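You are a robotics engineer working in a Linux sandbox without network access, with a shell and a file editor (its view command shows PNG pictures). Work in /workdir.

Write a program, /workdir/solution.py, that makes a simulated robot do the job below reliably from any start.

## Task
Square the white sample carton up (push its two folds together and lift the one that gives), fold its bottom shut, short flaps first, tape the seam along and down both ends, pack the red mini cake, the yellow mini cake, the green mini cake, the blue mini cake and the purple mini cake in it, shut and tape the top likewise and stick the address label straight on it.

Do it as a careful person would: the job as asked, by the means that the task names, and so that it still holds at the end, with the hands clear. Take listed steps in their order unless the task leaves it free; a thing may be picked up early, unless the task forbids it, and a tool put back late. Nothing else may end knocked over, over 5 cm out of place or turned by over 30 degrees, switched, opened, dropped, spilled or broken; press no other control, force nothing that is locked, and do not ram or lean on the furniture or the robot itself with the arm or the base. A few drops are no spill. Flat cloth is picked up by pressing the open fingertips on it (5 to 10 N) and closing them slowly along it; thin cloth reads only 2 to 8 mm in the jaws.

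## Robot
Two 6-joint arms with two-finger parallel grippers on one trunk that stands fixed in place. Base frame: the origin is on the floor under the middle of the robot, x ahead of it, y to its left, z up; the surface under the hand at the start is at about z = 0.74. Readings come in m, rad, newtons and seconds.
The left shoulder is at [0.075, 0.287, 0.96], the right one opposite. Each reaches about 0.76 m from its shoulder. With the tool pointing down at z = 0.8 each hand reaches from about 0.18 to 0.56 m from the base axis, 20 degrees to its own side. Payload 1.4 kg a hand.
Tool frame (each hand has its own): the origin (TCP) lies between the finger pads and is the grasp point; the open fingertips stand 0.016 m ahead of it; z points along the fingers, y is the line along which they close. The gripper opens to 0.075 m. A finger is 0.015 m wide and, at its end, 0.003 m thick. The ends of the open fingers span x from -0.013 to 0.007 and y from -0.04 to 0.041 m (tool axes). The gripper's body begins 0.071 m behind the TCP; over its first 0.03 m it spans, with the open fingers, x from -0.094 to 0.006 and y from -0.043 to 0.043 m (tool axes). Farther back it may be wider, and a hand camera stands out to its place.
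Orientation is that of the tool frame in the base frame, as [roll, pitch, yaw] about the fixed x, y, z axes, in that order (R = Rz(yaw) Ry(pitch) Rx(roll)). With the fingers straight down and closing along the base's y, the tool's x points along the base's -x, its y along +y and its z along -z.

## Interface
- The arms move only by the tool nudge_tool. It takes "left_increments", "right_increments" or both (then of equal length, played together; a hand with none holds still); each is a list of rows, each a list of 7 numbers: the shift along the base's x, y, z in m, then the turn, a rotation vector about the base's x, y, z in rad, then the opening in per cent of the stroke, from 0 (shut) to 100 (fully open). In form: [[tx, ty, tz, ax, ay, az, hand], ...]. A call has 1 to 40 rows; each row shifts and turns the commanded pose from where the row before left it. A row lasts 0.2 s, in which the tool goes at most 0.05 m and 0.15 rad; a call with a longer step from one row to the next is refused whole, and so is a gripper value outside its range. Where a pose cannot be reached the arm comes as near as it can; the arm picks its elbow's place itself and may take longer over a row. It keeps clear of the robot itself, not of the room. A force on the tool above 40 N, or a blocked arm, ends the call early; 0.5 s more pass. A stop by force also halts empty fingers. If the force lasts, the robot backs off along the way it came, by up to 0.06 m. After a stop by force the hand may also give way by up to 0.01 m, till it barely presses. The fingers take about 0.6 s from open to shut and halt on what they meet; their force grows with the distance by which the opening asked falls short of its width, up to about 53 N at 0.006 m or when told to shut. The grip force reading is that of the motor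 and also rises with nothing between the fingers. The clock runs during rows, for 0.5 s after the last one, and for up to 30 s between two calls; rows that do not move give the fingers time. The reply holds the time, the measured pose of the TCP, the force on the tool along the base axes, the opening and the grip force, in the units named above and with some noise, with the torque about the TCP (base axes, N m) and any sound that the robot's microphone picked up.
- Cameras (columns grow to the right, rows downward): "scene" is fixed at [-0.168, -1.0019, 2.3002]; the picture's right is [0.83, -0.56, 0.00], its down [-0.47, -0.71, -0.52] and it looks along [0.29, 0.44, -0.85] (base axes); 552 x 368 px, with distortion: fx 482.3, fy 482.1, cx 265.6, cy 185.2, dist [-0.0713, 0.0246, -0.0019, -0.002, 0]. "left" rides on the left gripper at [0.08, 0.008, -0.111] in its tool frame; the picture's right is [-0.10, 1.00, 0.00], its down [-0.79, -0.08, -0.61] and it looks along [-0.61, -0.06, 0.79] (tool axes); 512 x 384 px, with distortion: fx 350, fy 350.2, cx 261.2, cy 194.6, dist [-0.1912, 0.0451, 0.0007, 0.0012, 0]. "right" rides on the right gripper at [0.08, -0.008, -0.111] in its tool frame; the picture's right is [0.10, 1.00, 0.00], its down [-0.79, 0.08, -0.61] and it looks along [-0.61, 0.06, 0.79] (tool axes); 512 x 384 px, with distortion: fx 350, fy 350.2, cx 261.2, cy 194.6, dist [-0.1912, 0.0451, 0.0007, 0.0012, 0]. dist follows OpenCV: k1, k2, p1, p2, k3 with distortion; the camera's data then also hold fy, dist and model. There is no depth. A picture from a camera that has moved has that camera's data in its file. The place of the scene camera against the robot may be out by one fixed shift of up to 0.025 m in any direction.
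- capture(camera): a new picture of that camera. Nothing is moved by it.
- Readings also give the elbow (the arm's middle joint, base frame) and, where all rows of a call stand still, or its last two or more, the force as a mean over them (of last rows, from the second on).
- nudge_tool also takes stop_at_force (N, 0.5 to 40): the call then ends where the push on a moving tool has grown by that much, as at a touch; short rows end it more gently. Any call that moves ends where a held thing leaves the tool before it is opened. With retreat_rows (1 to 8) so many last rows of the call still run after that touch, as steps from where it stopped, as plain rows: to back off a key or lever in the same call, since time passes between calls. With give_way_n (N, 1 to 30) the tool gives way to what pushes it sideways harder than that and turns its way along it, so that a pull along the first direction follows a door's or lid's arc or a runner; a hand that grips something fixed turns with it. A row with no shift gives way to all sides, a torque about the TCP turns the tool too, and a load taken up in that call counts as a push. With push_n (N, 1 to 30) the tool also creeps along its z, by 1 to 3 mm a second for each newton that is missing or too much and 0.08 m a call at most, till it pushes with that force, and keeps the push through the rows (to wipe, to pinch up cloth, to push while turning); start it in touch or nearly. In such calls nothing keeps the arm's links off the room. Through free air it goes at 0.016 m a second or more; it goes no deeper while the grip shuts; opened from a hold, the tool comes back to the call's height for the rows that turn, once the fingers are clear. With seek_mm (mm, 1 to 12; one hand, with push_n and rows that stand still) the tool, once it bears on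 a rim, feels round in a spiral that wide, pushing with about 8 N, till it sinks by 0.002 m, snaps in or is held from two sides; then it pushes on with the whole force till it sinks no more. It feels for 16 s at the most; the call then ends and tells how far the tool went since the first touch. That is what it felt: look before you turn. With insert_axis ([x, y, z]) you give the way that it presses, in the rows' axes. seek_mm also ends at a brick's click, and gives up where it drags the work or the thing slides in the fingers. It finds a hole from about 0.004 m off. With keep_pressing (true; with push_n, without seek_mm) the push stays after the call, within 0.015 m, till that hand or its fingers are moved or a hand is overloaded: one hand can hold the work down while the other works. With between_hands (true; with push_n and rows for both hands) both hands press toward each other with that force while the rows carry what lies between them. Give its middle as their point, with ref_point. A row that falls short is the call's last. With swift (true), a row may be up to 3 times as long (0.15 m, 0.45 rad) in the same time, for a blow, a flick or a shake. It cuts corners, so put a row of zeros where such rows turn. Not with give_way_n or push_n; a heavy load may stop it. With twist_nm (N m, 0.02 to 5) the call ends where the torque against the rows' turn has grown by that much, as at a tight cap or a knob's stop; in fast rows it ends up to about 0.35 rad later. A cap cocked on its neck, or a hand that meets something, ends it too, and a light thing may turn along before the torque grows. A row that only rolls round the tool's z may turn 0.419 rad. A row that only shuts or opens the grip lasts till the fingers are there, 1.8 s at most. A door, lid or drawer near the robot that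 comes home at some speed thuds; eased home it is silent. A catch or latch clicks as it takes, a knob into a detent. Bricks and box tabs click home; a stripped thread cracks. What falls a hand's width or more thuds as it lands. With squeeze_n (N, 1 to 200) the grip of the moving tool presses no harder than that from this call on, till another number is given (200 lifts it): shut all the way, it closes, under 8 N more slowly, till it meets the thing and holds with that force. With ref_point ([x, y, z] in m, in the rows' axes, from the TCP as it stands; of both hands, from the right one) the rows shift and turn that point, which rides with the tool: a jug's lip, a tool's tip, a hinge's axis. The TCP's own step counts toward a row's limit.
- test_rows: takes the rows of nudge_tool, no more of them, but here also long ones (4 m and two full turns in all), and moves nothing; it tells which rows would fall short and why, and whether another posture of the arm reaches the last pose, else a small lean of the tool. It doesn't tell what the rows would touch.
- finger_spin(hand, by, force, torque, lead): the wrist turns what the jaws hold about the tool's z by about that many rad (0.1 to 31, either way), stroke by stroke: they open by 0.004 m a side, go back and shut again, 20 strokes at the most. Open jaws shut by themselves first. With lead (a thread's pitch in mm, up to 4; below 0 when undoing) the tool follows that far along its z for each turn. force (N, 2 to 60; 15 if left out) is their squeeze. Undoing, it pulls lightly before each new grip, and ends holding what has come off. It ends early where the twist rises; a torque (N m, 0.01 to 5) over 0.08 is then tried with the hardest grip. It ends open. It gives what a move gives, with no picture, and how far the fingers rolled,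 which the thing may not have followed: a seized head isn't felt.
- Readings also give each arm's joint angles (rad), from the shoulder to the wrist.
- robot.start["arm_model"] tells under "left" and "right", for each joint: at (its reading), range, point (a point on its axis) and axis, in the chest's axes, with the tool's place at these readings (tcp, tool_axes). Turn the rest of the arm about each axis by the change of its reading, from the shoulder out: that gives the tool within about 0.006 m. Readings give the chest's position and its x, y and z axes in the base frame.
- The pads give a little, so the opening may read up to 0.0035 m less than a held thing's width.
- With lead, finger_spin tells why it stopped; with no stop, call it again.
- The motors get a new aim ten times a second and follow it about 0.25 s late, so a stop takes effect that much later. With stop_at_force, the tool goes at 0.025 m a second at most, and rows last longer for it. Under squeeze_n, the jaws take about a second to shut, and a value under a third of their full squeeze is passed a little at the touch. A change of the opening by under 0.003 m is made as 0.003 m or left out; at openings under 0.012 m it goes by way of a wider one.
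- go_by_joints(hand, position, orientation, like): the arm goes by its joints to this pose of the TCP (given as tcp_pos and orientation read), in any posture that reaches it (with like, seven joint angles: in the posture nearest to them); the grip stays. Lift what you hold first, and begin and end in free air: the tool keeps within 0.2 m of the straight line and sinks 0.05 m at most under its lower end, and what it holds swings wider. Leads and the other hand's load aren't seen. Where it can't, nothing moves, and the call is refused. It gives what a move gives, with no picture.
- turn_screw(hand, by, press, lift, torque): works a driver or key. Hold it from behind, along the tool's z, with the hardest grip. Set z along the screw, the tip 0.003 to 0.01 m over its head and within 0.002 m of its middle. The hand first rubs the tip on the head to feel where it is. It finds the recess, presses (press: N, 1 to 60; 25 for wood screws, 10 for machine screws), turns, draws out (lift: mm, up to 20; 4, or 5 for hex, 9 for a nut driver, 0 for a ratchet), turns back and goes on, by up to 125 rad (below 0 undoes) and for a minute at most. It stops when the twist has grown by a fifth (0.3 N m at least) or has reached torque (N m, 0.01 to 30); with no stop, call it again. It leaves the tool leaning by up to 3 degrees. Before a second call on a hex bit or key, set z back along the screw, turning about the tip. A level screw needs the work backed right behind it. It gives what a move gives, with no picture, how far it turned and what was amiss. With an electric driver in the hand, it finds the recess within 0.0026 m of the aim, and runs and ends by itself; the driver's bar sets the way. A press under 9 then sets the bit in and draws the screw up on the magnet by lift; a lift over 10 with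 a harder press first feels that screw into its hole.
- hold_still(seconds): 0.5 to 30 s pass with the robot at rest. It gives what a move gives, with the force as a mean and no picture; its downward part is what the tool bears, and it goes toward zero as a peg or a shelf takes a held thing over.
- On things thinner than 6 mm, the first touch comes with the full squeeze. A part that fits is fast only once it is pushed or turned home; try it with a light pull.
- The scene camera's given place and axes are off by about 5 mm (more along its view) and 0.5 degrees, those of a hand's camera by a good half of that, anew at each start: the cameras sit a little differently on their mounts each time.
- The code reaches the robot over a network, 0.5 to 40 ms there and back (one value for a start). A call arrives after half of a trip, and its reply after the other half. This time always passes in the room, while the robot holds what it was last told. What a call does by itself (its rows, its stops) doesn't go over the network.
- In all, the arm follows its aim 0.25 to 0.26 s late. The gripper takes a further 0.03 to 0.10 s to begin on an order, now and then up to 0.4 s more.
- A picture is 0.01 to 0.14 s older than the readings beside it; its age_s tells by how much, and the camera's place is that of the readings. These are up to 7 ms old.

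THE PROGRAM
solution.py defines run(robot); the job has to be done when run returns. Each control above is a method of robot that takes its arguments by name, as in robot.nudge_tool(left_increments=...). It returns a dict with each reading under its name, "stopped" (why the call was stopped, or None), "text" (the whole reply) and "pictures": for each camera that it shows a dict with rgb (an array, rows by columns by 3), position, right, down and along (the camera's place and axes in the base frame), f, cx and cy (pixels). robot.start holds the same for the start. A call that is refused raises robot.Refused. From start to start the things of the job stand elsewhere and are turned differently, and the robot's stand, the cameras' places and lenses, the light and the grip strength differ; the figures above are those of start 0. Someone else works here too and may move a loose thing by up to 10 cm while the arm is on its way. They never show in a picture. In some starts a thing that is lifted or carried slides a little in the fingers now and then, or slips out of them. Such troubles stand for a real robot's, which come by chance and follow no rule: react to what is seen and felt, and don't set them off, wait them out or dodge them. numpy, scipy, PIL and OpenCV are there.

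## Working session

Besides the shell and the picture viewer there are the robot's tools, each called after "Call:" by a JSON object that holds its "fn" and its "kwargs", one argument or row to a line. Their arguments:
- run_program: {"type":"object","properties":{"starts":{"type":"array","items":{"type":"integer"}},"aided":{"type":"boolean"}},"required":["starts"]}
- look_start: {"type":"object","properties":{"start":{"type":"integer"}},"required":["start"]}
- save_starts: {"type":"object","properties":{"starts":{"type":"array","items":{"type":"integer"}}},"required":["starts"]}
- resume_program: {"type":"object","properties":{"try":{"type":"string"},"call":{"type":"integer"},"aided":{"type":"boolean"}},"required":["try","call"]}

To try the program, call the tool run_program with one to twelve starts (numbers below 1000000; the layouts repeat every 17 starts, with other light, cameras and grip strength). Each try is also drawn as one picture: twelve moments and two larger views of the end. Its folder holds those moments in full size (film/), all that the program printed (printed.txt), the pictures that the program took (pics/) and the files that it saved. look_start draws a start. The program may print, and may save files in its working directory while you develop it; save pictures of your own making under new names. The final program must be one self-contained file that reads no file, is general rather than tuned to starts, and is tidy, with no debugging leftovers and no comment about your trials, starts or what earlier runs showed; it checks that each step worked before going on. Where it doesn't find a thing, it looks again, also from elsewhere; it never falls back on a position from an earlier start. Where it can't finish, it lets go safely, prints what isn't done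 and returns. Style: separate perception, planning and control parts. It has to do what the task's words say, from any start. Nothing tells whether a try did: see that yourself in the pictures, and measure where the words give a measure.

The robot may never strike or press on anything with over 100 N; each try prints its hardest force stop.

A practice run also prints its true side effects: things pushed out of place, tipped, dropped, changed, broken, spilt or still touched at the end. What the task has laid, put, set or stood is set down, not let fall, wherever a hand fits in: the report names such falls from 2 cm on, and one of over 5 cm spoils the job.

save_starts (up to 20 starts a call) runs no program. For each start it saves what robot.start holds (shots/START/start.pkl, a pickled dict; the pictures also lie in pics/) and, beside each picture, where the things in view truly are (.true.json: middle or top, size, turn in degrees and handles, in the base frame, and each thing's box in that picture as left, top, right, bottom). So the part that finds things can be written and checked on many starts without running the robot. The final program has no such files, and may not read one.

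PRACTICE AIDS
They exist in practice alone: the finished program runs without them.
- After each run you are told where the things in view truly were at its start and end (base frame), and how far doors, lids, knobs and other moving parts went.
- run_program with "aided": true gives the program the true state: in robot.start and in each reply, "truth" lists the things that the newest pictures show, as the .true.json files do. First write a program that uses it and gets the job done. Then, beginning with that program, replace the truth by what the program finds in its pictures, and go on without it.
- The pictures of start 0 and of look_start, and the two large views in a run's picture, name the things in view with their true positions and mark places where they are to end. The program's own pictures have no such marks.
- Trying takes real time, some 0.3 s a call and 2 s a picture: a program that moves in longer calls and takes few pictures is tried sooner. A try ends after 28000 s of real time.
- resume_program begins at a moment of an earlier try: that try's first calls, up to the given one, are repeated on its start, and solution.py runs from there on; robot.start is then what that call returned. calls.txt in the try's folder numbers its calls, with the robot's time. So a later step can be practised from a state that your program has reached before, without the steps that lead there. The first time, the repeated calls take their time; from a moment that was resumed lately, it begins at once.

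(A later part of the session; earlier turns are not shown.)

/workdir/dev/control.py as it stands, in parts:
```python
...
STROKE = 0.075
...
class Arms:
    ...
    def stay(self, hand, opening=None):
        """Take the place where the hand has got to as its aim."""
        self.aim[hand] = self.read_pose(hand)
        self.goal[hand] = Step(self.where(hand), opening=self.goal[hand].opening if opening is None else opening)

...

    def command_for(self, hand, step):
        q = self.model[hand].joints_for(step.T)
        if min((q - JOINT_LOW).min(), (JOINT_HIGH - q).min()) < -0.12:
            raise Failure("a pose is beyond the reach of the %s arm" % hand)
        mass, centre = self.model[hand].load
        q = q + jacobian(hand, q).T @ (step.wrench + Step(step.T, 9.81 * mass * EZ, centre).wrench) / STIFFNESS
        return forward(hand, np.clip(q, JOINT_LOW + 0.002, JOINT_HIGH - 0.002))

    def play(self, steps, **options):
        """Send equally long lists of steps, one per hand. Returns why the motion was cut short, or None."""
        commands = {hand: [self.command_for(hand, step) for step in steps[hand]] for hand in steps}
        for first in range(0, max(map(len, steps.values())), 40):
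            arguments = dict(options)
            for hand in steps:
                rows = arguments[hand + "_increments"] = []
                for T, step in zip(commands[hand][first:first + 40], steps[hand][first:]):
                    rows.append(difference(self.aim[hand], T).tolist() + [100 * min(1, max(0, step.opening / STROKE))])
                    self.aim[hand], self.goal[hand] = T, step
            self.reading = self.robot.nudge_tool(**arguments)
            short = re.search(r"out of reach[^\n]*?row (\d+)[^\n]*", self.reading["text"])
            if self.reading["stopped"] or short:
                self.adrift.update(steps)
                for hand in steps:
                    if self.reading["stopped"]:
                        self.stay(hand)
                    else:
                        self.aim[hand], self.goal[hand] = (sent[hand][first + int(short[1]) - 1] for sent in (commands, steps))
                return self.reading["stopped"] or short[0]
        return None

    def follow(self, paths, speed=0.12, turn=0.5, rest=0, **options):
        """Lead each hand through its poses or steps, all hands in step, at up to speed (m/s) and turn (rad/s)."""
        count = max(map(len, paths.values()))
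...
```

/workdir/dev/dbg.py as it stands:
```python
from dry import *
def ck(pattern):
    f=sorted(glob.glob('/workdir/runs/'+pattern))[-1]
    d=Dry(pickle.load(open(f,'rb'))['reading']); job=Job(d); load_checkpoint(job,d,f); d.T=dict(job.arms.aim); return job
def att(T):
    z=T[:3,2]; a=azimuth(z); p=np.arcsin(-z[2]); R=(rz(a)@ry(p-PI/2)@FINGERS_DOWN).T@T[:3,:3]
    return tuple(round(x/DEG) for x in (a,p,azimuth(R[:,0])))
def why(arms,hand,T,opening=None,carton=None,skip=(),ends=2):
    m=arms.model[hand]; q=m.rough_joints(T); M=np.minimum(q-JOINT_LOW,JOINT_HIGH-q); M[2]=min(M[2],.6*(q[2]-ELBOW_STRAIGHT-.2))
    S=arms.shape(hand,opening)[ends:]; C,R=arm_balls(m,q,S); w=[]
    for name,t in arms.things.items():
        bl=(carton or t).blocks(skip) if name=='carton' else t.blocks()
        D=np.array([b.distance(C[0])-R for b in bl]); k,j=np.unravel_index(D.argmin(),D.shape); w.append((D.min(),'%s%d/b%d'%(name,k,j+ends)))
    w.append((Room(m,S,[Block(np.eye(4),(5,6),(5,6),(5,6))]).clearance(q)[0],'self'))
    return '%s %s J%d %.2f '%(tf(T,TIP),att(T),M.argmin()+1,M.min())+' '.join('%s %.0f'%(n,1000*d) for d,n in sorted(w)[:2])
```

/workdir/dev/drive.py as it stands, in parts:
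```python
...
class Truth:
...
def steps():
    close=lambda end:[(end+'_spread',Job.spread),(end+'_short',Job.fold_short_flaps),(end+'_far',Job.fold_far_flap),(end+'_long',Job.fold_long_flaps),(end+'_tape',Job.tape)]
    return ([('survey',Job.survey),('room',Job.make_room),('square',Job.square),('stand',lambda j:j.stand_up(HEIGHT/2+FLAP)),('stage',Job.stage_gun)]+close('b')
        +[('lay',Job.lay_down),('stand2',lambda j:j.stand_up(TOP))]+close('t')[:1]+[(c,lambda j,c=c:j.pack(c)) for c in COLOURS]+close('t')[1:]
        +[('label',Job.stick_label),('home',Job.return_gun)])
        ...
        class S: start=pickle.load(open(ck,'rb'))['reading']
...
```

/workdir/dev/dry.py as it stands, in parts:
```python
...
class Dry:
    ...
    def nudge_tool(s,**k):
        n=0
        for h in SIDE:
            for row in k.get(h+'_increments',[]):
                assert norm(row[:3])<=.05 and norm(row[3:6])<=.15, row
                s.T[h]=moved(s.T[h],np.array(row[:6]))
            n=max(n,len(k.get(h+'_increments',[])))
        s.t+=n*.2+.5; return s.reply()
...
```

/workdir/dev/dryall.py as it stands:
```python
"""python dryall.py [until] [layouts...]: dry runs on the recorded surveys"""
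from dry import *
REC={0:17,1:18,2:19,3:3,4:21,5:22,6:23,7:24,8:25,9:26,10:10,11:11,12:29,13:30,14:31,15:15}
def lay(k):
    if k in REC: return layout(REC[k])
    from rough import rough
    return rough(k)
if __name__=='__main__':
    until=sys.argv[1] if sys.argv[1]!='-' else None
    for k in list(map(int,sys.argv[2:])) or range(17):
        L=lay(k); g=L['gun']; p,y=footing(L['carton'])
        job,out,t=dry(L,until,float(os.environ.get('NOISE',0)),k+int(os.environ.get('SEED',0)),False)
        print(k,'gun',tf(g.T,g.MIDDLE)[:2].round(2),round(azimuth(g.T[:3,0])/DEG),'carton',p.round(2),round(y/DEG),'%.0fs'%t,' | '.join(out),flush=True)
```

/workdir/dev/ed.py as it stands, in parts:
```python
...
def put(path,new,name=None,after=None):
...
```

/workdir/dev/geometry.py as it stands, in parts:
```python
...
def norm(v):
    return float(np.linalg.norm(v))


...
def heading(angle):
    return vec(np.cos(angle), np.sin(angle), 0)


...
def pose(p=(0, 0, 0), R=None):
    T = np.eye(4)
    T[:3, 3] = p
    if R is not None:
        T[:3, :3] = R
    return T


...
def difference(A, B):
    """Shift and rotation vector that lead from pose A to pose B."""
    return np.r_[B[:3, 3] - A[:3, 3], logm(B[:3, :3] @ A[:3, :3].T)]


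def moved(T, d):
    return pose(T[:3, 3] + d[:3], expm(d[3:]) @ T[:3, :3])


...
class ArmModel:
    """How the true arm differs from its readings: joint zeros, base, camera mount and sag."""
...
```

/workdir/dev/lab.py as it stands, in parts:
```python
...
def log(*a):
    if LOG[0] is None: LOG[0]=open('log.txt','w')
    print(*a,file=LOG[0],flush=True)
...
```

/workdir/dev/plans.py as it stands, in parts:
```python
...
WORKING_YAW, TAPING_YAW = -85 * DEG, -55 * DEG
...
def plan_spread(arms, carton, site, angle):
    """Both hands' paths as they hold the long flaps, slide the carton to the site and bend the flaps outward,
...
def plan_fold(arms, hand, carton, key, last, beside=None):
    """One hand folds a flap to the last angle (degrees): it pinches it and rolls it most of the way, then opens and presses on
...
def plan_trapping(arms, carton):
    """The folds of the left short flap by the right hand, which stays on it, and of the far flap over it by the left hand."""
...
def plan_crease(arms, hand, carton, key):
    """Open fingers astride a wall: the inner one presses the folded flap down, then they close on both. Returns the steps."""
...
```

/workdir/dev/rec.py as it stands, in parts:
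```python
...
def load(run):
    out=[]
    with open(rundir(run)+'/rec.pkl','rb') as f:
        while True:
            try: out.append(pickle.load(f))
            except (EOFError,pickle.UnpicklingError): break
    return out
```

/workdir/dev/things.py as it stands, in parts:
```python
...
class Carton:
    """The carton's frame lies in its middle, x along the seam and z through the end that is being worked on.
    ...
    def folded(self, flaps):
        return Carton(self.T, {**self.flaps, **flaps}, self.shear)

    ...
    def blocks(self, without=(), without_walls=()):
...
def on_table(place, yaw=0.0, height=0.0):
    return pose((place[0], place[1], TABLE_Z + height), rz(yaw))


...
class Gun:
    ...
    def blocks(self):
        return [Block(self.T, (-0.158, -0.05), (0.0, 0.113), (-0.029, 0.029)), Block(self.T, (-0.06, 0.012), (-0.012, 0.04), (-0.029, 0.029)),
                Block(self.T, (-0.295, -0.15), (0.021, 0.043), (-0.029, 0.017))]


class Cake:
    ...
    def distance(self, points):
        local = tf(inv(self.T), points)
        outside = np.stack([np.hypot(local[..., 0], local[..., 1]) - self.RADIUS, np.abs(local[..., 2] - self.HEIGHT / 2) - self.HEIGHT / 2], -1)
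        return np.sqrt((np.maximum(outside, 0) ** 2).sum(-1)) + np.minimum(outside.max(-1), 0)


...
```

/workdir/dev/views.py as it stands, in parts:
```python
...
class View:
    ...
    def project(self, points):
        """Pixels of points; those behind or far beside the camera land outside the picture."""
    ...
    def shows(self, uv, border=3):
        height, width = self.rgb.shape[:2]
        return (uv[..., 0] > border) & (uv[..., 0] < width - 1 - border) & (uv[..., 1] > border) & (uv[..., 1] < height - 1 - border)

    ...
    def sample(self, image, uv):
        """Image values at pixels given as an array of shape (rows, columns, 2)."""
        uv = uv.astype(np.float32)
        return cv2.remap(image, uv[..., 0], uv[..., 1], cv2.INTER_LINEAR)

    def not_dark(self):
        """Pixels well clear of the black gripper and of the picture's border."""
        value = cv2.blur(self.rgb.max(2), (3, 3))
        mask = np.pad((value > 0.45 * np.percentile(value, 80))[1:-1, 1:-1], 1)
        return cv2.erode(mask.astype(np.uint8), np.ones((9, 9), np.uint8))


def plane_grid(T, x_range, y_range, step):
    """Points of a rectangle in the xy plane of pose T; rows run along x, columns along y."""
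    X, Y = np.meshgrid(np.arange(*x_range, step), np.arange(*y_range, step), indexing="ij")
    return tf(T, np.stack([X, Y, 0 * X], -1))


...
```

```bash
cd /workdir/dev && cat ed.py && cat /tmp/a.txt | tail -5 | cut -c1-500 && cat > /tmp/e1.py <<'EOF'
from ed import *
put('control.py','''    def commands_for(self, steps):
        """Pairs (commanded pose, step) for each hand, with more of them where a row would be too long."""
        commands = {hand: [(self.aim[hand], None)] for hand in steps}
        for row in zip(*steps.values()):
            changes = [difference(commands[hand][-1][0], self.command_for(hand, step)) for hand, step in zip(steps, row)]
            parts = 1 + int(max(max(norm(d[:3]) / 0.049, norm(d[3:]) / 0.148) for d in changes))
            for hand, step, d in zip(steps, row, changes):
                commands[hand] += [(moved(commands[hand][-1][0], d * (k + 1) / parts), step) for k in range(parts)]
        return {hand: pairs[1:] for hand, pairs in commands.items()}
''',after='command_for')
put('control.py','''    def play(self, steps, **options):
        """Send equally long lists of steps, one per hand. Returns why the motion was cut short, or None."""
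        commands = self.commands_for(steps)
        for first in range(0, max(map(len, commands.values())), 40):
            arguments = dict(options)
            for hand in steps:
                rows = arguments[hand + "_increments"] = []
                for T, step in commands[hand][first:first + 40]:
                    rows.append(difference(self.aim[hand], T).tolist() + [100 * min(1, max(0, step.opening / STROKE))])
                    self.aim[hand], self.goal[hand] = T, step
            self.reading = self.robot.nudge_tool(**arguments)
            short = re.search(r"out of reach[^\\n]*?row (\\d+)[^\\n]*", self.reading["text"])
            if self.reading["stopped"] or short:
                self.adrift.update(steps)
                for hand in steps:
                    if self.reading["stopped"]:
                        self.stay(hand)
                    else:
                        self.aim[hand], self.goal[hand] = commands[hand][first + int(short[1]) - 1]
                return self.reading["stopped"] or short[0]
        return None
''')
EOF
./py /tmp/e1.py; cat > /tmp/m1.py <<'EOF'
from dryall import *
from dbg import *
import plans, search
job=ck('067_start17/ck_052*'); arms=job.arms
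for k in list(arms.things):
    if k not in('table','trunk'): del arms.things[k]
arms.model={h:ArmModel(h) for h in SIDE}
M=[]
def req(m,w): M.append(m)
plans.require=search.require=req
for h,name in ((HEIGHT/2+FLAP,'bottom'),(TOP,'top')):
  for x,y,yaw in [(.44,-.23,-55),(.44,-.23,-60),(.44,-.23,-66),(.44,-.23,-74),(.44,-.19,-60),(.44,-.19,-70),(.47,-.21,-62),(.41,-.21,-62)]:
    c0=Carton(on_table((x,y),WORKING_YAW,h)); del M[:]; arms.things['carton']=c0
    site=on_table((x,y),yaw*DEG)
    _,c=plan_spread(arms,c0,site,-46*DEG)
    plan_fold(arms,'right',c,RIGHT_FLAP,100); c=c.folded({RIGHT_FLAP:56*DEG}); plan_crease(arms,'right',c,RIGHT_FLAP); c=c.folded({RIGHT_FLAP:PI/2})
    plan_trapping(arms,c); c=c.folded({LEFT_FLAP:87*DEG,FAR_FLAP:50*DEG}); plan_fold(arms,'left',c,NEAR_FLAP,90)
    print(name,x,y,yaw,'spread,fold,crease,far,left,near',np.round(M,2),flush=True)
EOF
time ./py /tmp/m1.py
```

```text
"""dev helper: replace whole functions/methods by name"""
import re
def put(path,new,name=None,after=None):
    s=open(path).read(); new=new.strip('\n')+'\n'
    ind=re.match(r' *',new)[0]; own=re.search(r'(?:def|class) (\w+)',new)[1]
    def span(n):
        m=re.search(r'^%s(?:def|class) %s\b'%(ind,n),s,re.M); assert m,n
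        e=re.compile(r'\n\n+(?= {0,%d}\S)|\n*\Z'%len(ind)).search(s,m.end()); return m.start(),e.start()+1
    if after: a=b=span(after)[1]; new=('\n' if ind else '\n\n')+new
    else: a,b=span(name or own)
    open(path,'w').write(s[:a]+new+s[b:])
def cut(path,name):
    s=open(path).read(); m=re.search(r'^( *)(?:def|class) %s\b'%name,s,re.M)
    e=re.compile(r'\n\n+(?= {0,%d}\S)|\n*\Z'%len(m[1])).search(s,m.end()); open(path,'w').write(s[:m.start()]+s[e.end():])
def sub(path,a,b,n=1):
    s=open(path).read(); assert s.count(a)>=1 and (n==0 or s.count(a)==n),(s.count(a),a); open(path,'w').write(s.replace(a,b))
3 gun [ 0.46 -0.62] 12 carton [ 0.37 -0.21] -88 895s b_spread: spread the long flaps -0.04 | b_far: fold a flap 0.02 | t_spread: spread the long flaps -0.00
4 gun [ 0.48 -0.62] 8 carton [ 0.49 -0.23] -90 905s b_spread: spread the long flaps -0.04 | b_far: fold a flap 0.02 | t_spread: spread the long flaps -0.00
5 gun [ 0.6  -0.64] -17 carton [ 0.55 -0.25] -110 139s stage FAILED [0.024621153000156437, -0.014035620531344106, 0.04762368449883114, -0.06854376859206666, -0.1203806948001302, 0.013079714421389305, 0] []
6 gun [ 0.36 -0.56] 4 carton [ 0.38 -0.13] -96 869s b_spread: spread the long flaps -0.04 | b_far: fold a flap 0.02 | t_spread: spread the long flaps -0.00
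7 gun [ 0.59 -0.58] 13 carton [ 0.46 -0.19] -88 152s b_spread: spread the long flaps -0.04 | b_short FAILED a pose is beyond the reach of the right arm []
bottom 0.44 -0.23 -55 spread,fold,crease,far,left,near [-0.04  0.17  0.13  0.23  0.02  0.13]
bottom 0.44 -0.23 -60 spread,fold,crease,far,left,near [-0.04  0.17  0.13  0.23  0.12  0.13]
bottom 0.44 -0.23 -66 spread,fold,crease,far,left,near [-0.03  0.2   0.13  0.23  0.13  0.13]
bottom 0.44 -0.23 -74 spread,fold,crease,far,left,near [-0.03  0.3   0.13  0.23  0.15  0.13]
bottom 0.44 -0.19 -60 spread,fold,crease,far,left,near [0.09 0.17 0.13 0.23 0.12 0.13]
bottom 0.44 -0.19 -70 spread,fold,crease,far,left,near [0.09 0.27 0.13 0.23 0.15 0.13]
bottom 0.47 -0.21 -62 spread,fold,crease,far,left,near [-0.03  0.17  0.06  0.23  0.12  0.13]
bottom 0.41 -0.21 -62 spread,fold,crease,far,left,near [0.11 0.33 0.16 0.23 0.15 0.13]
top 0.44 -0.23 -55 spread,fold,crease,far,left,near [0.15 0.38 0.24 0.23 0.15 0.13]
top 0.44 -0.23 -60 spread,fold,crease,far,left,near [0.15 0.38 0.24 0.23 0.17 0.13]
top 0.44 -0.23 -66 spread,fold,crease,far,left,near [0.15 0.38 0.24 0.23 0.18 0.13]
top 0.44 -0.23 -74 spread,fold,crease,far,left,near [-0.01  0.4   0.24  0.23  0.23  0.13]
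top 0.44 -0.19 -60 spread,fold,crease,far,left,near [0.17 0.38 0.24 0.23 0.17 0.13]
top 0.44 -0.19 -70 spread,fold,crease,far,left,near [0.14 0.4  0.24 0.23 0.23 0.13]
top 0.47 -0.21 -62 spread,fold,crease,far,left,near [0.1  0.33 0.23 0.23 0.17 0.13]
top 0.41 -0.21 -62 spread,fold,crease,far,left,near [0.29 0.4  0.24 0.23 0.23 0.13]
real	0m8.549s
user	0m8.408s
sys	0m0.182s
```

```bash
cd /workdir/dev && cat sv.py && python sv.py 0.72 4 '067_start18/see_052*'
```

```text
"""sv.py scale cols FILEGLOB[:idx,...] ...: montage of the views in see_ pickles"""
import sys,glob,pickle,cv2,numpy as np
from job import *
ims=[]; sc=float(sys.argv[1]); cols=int(sys.argv[2])
for a in sys.argv[3:]:
    g,_,idx=a.partition(':')
    for f in sorted(glob.glob('/workdir/runs/'+g)):
        d=pickle.load(open(f,'rb'))
        for i in (map(int,idx.split(',')) if idx else range(len(d['views']))):
            im=np.zeros((384,552,3),np.uint8); r=d['views'][i].rgb[:384,:552,::-1]; im[:r.shape[0],:r.shape[1]]=r
            im=cv2.resize(im,None,fx=sc,fy=sc,interpolation=cv2.INTER_AREA if sc<1 else cv2.INTER_CUBIC); cv2.putText(im,f.split('/')[-2][4:]+' '+f.split('/')[-1][4:-4],(3,12),0,0.4,(0,255,255),1); ims.append(im)
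while len(ims)%cols: ims.append(np.zeros_like(ims[0]))
cv2.imwrite('/workdir/tmp/m.png',np.vstack([np.hstack(ims[i:i+cols]) for i in range(0,len(ims),cols)]))
```

View /workdir/tmp/m.png

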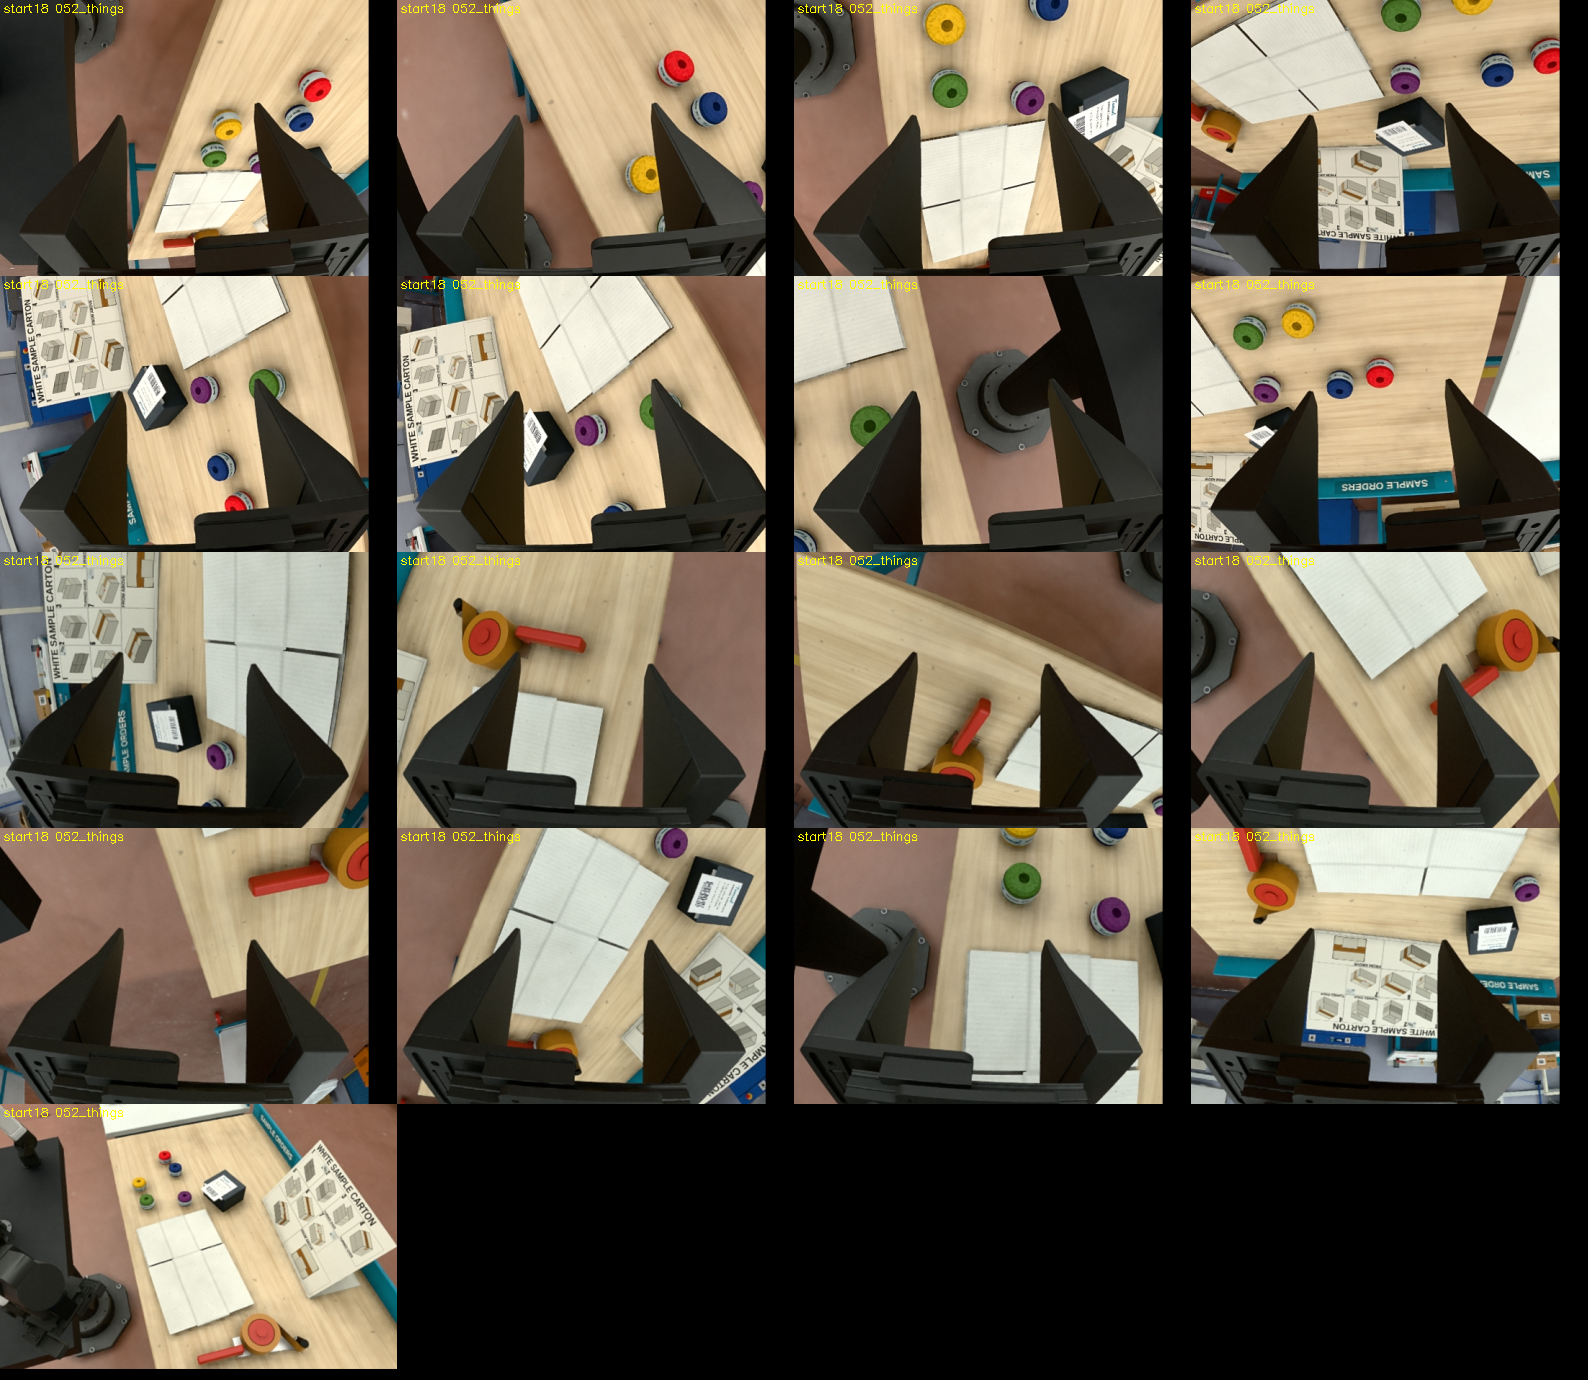

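```bash
cd /workdir/dev && ls /workdir/runs/*/see_*carton.pkl | sed 's#/workdir/runs/##; s#_start#_#; s#/see_# #; s#_carton.pkl##' | tr '\n' ';' ; python sv.py 0.72 4 '045_start3/see_104*:1,2' '046_start3/see_159*:1,2' '049_start3/see_170*:1,2' '052_start3/see_184*:1,2' '053_start3/see_221*:1,2' '054_start3/see_254*:1,2' '054_start3/see_281*:1,2' '056_start3/see_331*:1,2' '062_start3/see_356*:1,2' '062_start3/see_382*:1,2'
```

```text
044_15 092;044_3 113;044_3 124;044_3 135;044_3 146;045_15 094;045_15 119;045_3 129;046_3 128;046_3 144;046_3 159;049_3 170;049_3 180;049_3 190;050_3 187;050_3 203;052_3 184;052_3 204;052_3 223;053_3 203;053_3 221;053_3 253;053_3 273;054_3 254;054_3 274;054_3 281;055_3 329;055_3 347;056_3 331;056_3 342;057_3 343;057_3 357;061_3 343;061_3 354;061_3 370;062_3 342;062_3 356;062_3 368;062_3 382;062_3 527;062_3 545;062_3 577;062_3 596;062_3 603;064_3 596;064_3 609;064_3 616;064_3 666;064_3 699;065_3 664;066_3 670;
```

View /workdir/tmp/m.png

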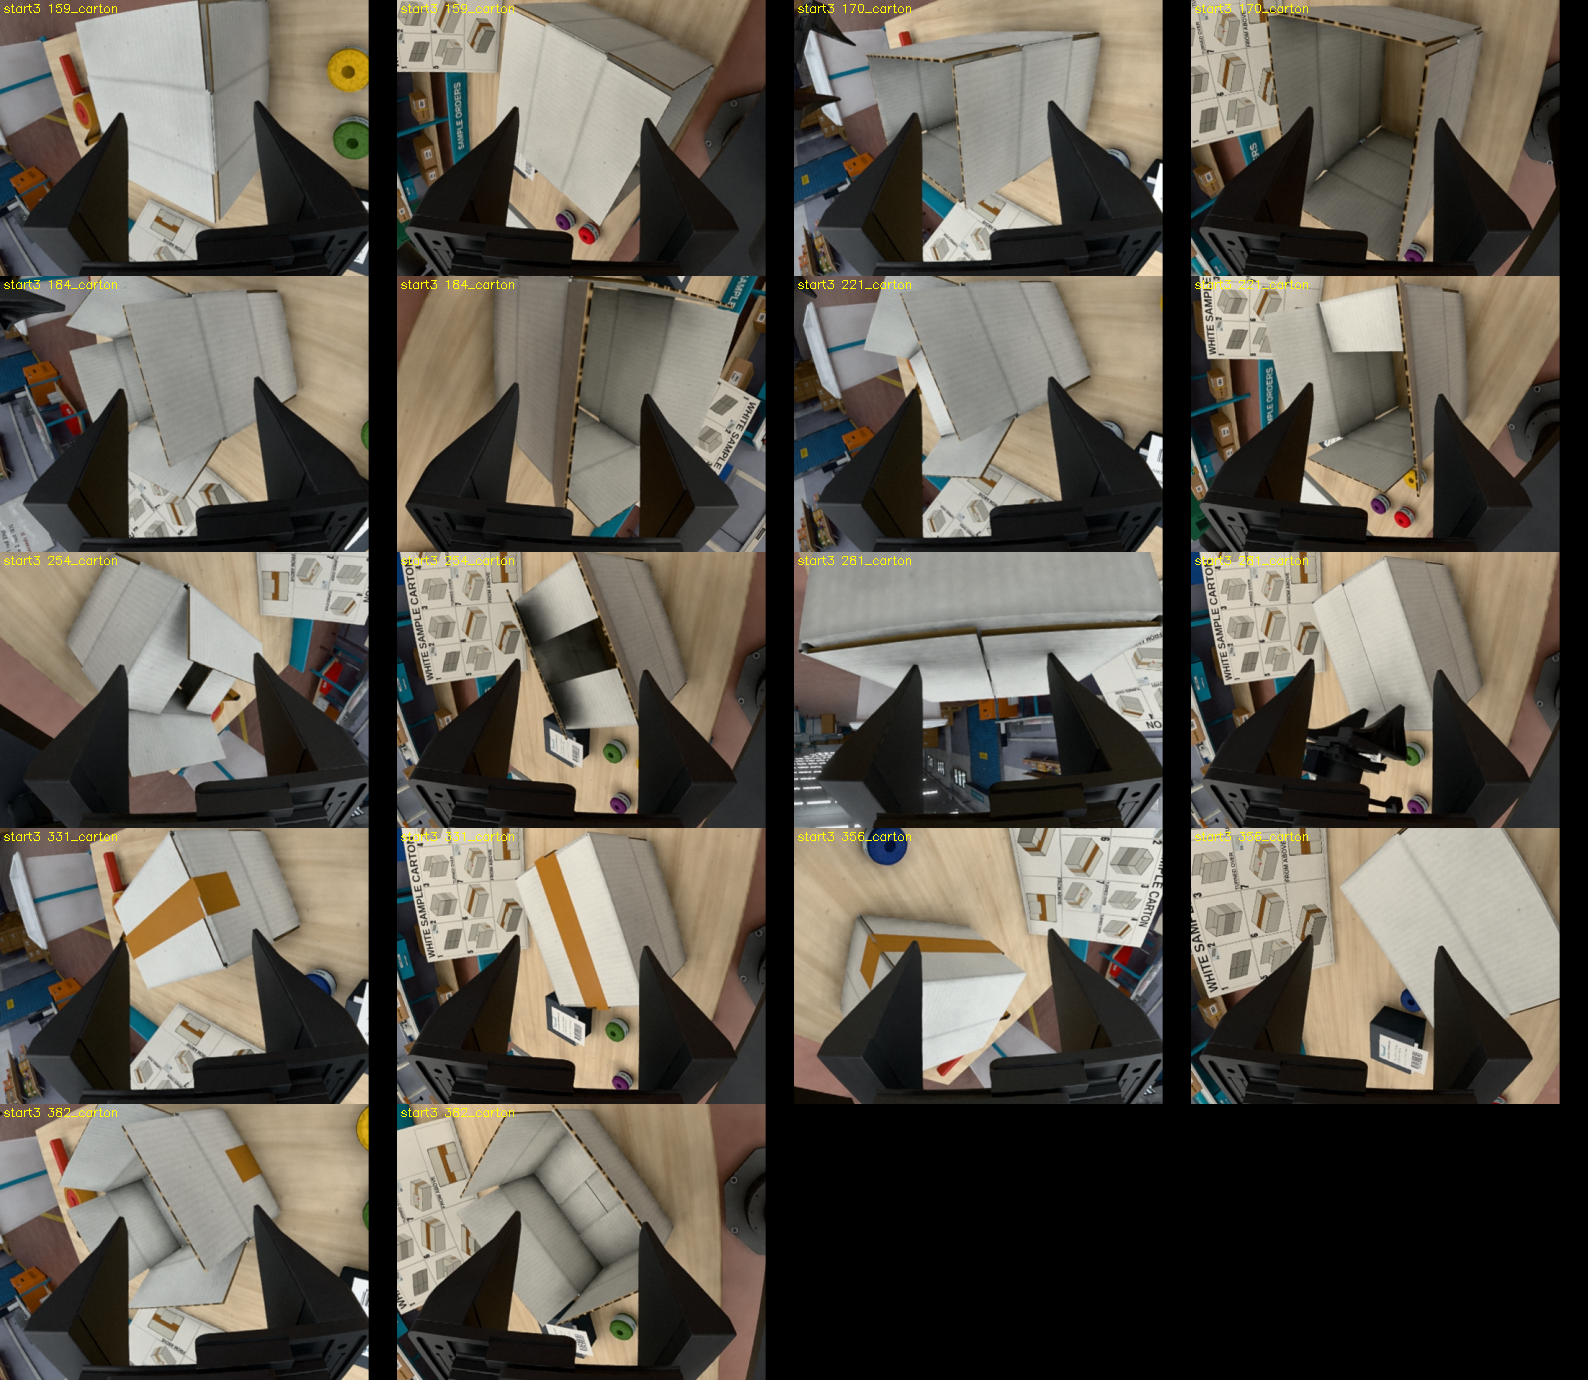

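```bash
cd /workdir/dev && cat > /tmp/c1.py <<'EOF'
from drive import *
fs=sorted(glob.glob('/workdir/runs/067*/see_052*'))+sorted(glob.glob('/workdir/runs/045*/see_052*'))
def med(views,P):
    out=[]
    for v in views:
        uv=v.project(P); ok=v.shows(uv); uv=uv[ok].round().astype(int)
        c=v.rgb[uv[:,1],uv[:,0]].astype(float); c=c[c.max(1)>62]
        if len(c)>.5*len(P) or len(c)>60: out.append(np.median(c,0))
    return np.array(out).reshape(-1,3)
def ch(c): c=np.log(c+8); return np.stack([c[...,0]-c[...,2],c[...,1]-(c[...,0]+c[...,2])/2],-1)
for f in fs:
    d=pickle.load(open(f,'rb')); t=d['true']
    ring=lambda r,z,c=(0,0): np.array([vec(*c,z)+r*heading(a) for a in np.arange(20)*.314])
    P=dict(card=plane_grid(t['carton'].T@pose(R=rx(-PI/2)),(-.18,.18),(-.12,.12),.01).reshape(-1,3))
    g=plane_grid(on_table((0,0)),(.40,.62),(-.8,.4),.01).reshape(-1,3)
    P['wood']=g[np.min([b.distance(g) for k,x in t.items() for b in x.blocks()],0)>.05]
    Q={k:tf(t[k].T,ring(.017,.04)) for k in COLOURS}; Q['hub']=tf(t['gun'].T,ring(.02,.026,(-.1045,.059))); Q['roll']=tf(t['gun'].T,ring(.046,.024,(-.1045,.059)))
    for h in SIDE:
        vs=[v for v in d['views'] if v.hand==h]; card,wood=med(vs,P['card']),med(vs,P['wood']); c,w=np.median(card,0),np.median(wood,0)
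        s=''
        for k in Q:
            m=med(vs,Q[k])
            if len(m):
                x=np.median(m,0)/c; hs=cv2.cvtColor(x[None,None].astype(np.float32),cv2.COLOR_RGB2HSV)[0,0]; s+=' %s %3d %2d %2d'%(k[:2],hs[0],hs[1]*99,hs[2]*99)
        print(f.split('/')[-2][9:],h[0],c.astype(int),'%3d-%3d'%(wood[:,1].min(),wood[:,1].max()),ch(c).round(2),(ch(w)-ch(c)).round(2),(w/c).round(2),s)
EOF
./py /tmp/c1.py
```

```text
17 l [226 230 215] 184-211 [0.05 0.04] [0.28 0.02] [0.97 0.85 0.72]  re 357 86 100 ye  44 90 94 gr  94 57 53 bl 221 72 49 pu 300 56 44
17 r [215 216 196] 178-203 [0.09 0.05] [0.28 0.02] [1.03 0.91 0.77]  ye  44 89 101 gr  95 55 55 pu 300 55 46 hu   3 69 89 ro  29 64 87
18 l [243 239 223] 195-207 [0.08 0.03] [0.28 0.03] [0.92 0.82 0.69]  re 358 85 94 ye  44 87 97 gr  95 56 51 bl 222 72 49 pu 300 54 44 hu   9 82 69 ro  33 75 73
18 r [210 217 204] 176-203 [0.03 0.05] [0.31 0.03] [0.97 0.85 0.7 ]  gr  94 56 51 pu 299 55 45 hu   5 81 81 ro  35 82 80
19 l [248 244 232] 198-224 [0.06 0.02] [0.27 0.03] [0.96 0.86 0.72]  re 356 89 96 ye  44 86 100 gr  95 58 51 bl 222 72 47 pu 298 57 46 hu   7 76 71 ro  32 72 74
19 r [205 215 212] 166-188 [-0.03  0.03] [0.28 0.02] [0.97 0.86 0.72]  gr  96 56 54 bl 222 74 50 pu 297 57 47 hu   3 78 82 ro  35 80 82
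21 l [236 250 252] 193-232 [-0.06  0.02] [0.27 0.02] [0.94 0.83 0.71]  re 355 86 94 ye  46 76 91 gr 101 52 50 bl 221 69 49 pu 297 56 46 hu  10 76 75 ro  27 73 79
21 r [187 194 194] 163-184 [-0.04  0.02] [0.26 0.02] [1.01 0.9  0.77]  gr  98 53 50 bl 220 72 51 hu   2 75 82 ro  31 71 83
22 l [239 245 232] 204-218 [0.03 0.04] [0.27 0.02] [0.98 0.87 0.74]  re 357 81 96 ye  42 72 100 gr  96 52 55 bl 223 67 53 pu 299 49 48 hu   5 63 76 ro  25 69 81
22 r [229 227 206] 194-220 [0.1  0.04] [0.27 0.02] [1.06 0.94 0.8 ]  re 357 82 107 ye  42 71 104 gr  95 54 55 bl 222 68 55 pu 298 51 51 hu   4 76 88 ro  34 77 87
23 l [230 240 238] 191-221 [-0.03  0.02] [0.29 0.03] [0.96 0.85 0.71]  re 356 87 91 ye  43 86 101 gr  99 52 48 bl 221 75 45 pu 296 55 49 hu   7 81 70 ro  30 72 76
23 r [224 229 221] 187-236 [0.01 0.03] [0.28 0.03] [0.99 0.88 0.74]  ye  44 85 105 hu   2 68 84 ro  32 66 84
24 l [199 211 215] 158-182 [-0.08  0.02] [0.29 0.02] [0.91 0.8  0.67]  re 354 89 98 ye  44 78 95 gr  99 54 48 bl 220 79 45 pu 295 63 43
24 r [187 198 198] 155-176 [-0.05  0.02] [0.3  0.02] [0.94 0.82 0.69]  ye  44 87 100 gr 100 56 53 bl 219 78 52 hu   1 80 81 ro  33 78 80
25 l [225 228 217] 185-208 [0.03 0.03] [0.28 0.02] [0.97 0.86 0.73]  re 356 89 95 ye  44 86 101 gr  94 52 55 bl 221 73 49 pu 300 52 47 hu   9 79 73 ro  31 73 80
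25 r [226 224 213] 188-225 [0.06 0.02] [0.28 0.02] [1.   0.89 0.75]  re 356 88 104 ye  44 86 107 gr  94 56 52 bl 222 72 53 pu 299 56 48 hu   3 75 82 ro  32 69 81
26 l [246 246 235] 191-232 [0.04 0.02] [0.27 0.02] [0.92 0.82 0.69]  re 357 87 93 ye  44 88 91 gr  96 56 49 bl 220 76 45 pu 298 54 47 hu   7 66 78 ro  25 58 81
26 r [228 231 221] 192-211 [0.03 0.03] [0.27 0.02] [0.99 0.88 0.74]  ye  44 88 101 gr  95 56 51 pu 298 55 46 hu   3 73 80 ro  32 71 81
29 l [196 196 180] 158-173 [0.08 0.04] [0.28 0.03] [0.96 0.85 0.71]  re 357 90 99 ye  44 91 102 gr  95 61 54 bl 221 75 49 pu 301 51 46 hu  29 30 89 ro  31 36 78
29 r [178 198 191] 160-174 [-0.07  0.07] [0.27 0.02] [0.99 0.87 0.74]  re 357 92 93 ye  45 94 92 gr  93 65 49 bl 220 79 48 pu 299 65 43 hu   5 83 77 ro  35 82 75
30 l [226 228 220] 173-187 [0.03 0.02] [0.29 0.02] [0.92 0.81 0.68]  re 356 90 89 ye  45 90 92 gr  94 58 49 bl 222 75 46 pu 300 57 45 hu  12 78 74 ro  30 67 77
30 r [194 201 196] 154-178 [-0.01  0.03] [0.29 0.02] [0.91 0.8  0.67]  gr  95 58 52 pu 297 60 47 hu   5 81 76 ro  35 80 76
31 l [187 191 188] 153-186 [-0.01  0.02] [0.29 0.02] [0.92 0.81 0.68]  re 355 91 93 ye  44 88 103 gr  97 58 52 bl 220 79 49 pu 297 59 48 hu   4 78 78 ro  32 75 79
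31 r [180 189 185] 139-166 [-0.03  0.03] [0.28 0.02] [0.94 0.84 0.7 ]  re 355 91 95 pu 296 61 44 hu   3 80 81 ro  35 81 80
15 l [241 238 223] 194-211 [0.07 0.02] [0.28 0.02] [0.95 0.84 0.71]  re 356 89 96 ye  44 91 91 gr  94 61 44 bl 221 75 46 pu 298 57 43
15 r [201 214 209] 177-202 [-0.04  0.04] [0.27 0.02] [1.   0.89 0.75]  ye  45 91 103 pu 295 59 47 hu   3 75 85 ro  34 75 85
3 l [219 223 220] 170-204 [-0.    0.02] [0.28 0.02] [0.97 0.86 0.73]  re 355 90 91 ye  44 88 98 gr  97 54 52 bl 221 71 50 pu 298 57 45 hu   6 70 77 ro  31 67 79
3 r [209 206 193] 166-200 [0.08 0.02] [0.28 0.02] [0.98 0.86 0.73]  ye  44 88 102 gr  94 52 53 bl 223 71 51 hu   3 75 83 ro  33 74 84
```

```bash
cd /workdir/dev && ls /workdir/runs/*/see_*{cake,gun,feeder}.pkl | sed 's#/workdir/runs/##; s#_start#_#; s#/see_# #; s#.pkl##' | tr '\n' ';' ; python sv.py 0.95 3 '062_start3/see_4[0-4]*cake*' '064_start3/see_*gun*' '064_start3/see_*feeder*' '064_start3/see_699*:1,2'
```

```text
044_15 056_cake;044_3 056_cake;044_3 075_cake;044_3 092_gun;045_15 056_cake;045_15 073_gun;045_3 056_cake;045_3 075_cake;045_3 093_gun;054_3 284_gun;056_3 284_gun;062_3 386_cake;062_3 405_cake;062_3 422_cake;062_3 441_cake;062_3 458_cake;062_3 475_cake;062_3 494_cake;062_3 606_gun;063_3 337_gun;064_3 619_gun;064_3 670_feeder;064_3 702_gun;065_3 619_gun;066_3 619_gun;
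```

View /workdir/tmp/m.png

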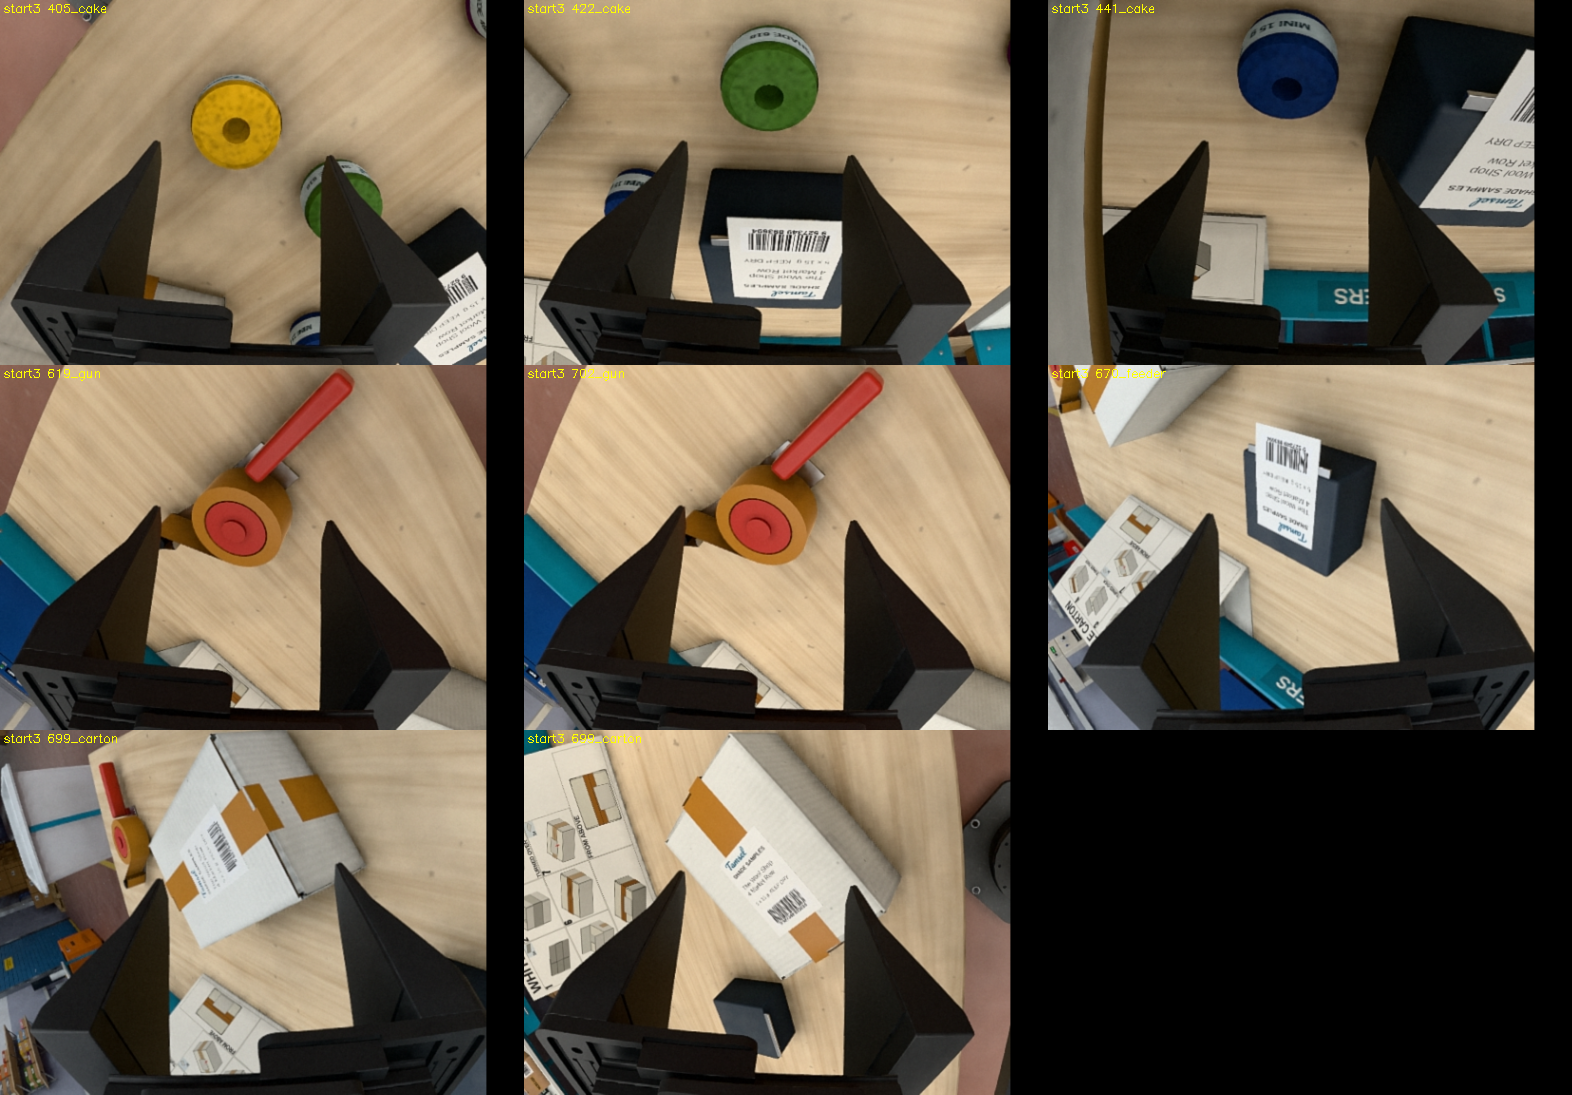

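```bash
cd /workdir/dev && cat > /tmp/c2.py <<'EOF'
from drive import *
fs=sorted(glob.glob('/workdir/runs/067*/see_052*'))+sorted(glob.glob('/workdir/runs/045*/see_052*'))
ims=[]
for f in fs:
    d=pickle.load(open(f,'rb')); g=plane_grid(on_table((0,0)),(.05,1.05),(-1.05,.6),.0042); S=[]
    for v in d['views'][:-1]:
        uv=v.project(g); im=v.sample(v.rgb,uv).astype(np.float32); im[v.sample(v.not_dark(),uv)==0]=np.nan; S.append(im)
    import warnings; warnings.simplefilter('ignore')
    m=np.nan_to_num(np.nanmedian(S,0)).astype(np.uint8)[::-1,::-1,::-1].copy()
    for x in np.arange(.2,1.,.2): cv2.line(m,(0,int((1.05-x)/.0042)),(8,int((1.05-x)/.0042)),(0,255,0))
    cv2.circle(m,(int((.6+.23)/.0042),int((1.05-.44)/.0042)),3,(0,0,255),-1)
    cv2.putText(m,str(int(f.split('/')[-2][9:])%17),(12,14),0,.5,(0,255,255)); ims.append(m)
ims+=[ims[0]*0]*2
cv2.imwrite('/workdir/tmp/m.png',np.vstack([np.hstack(ims[i:i+4]) for i in range(0,16,4)]))
EOF
./py /tmp/c2.py
```

```text
(no output)
```

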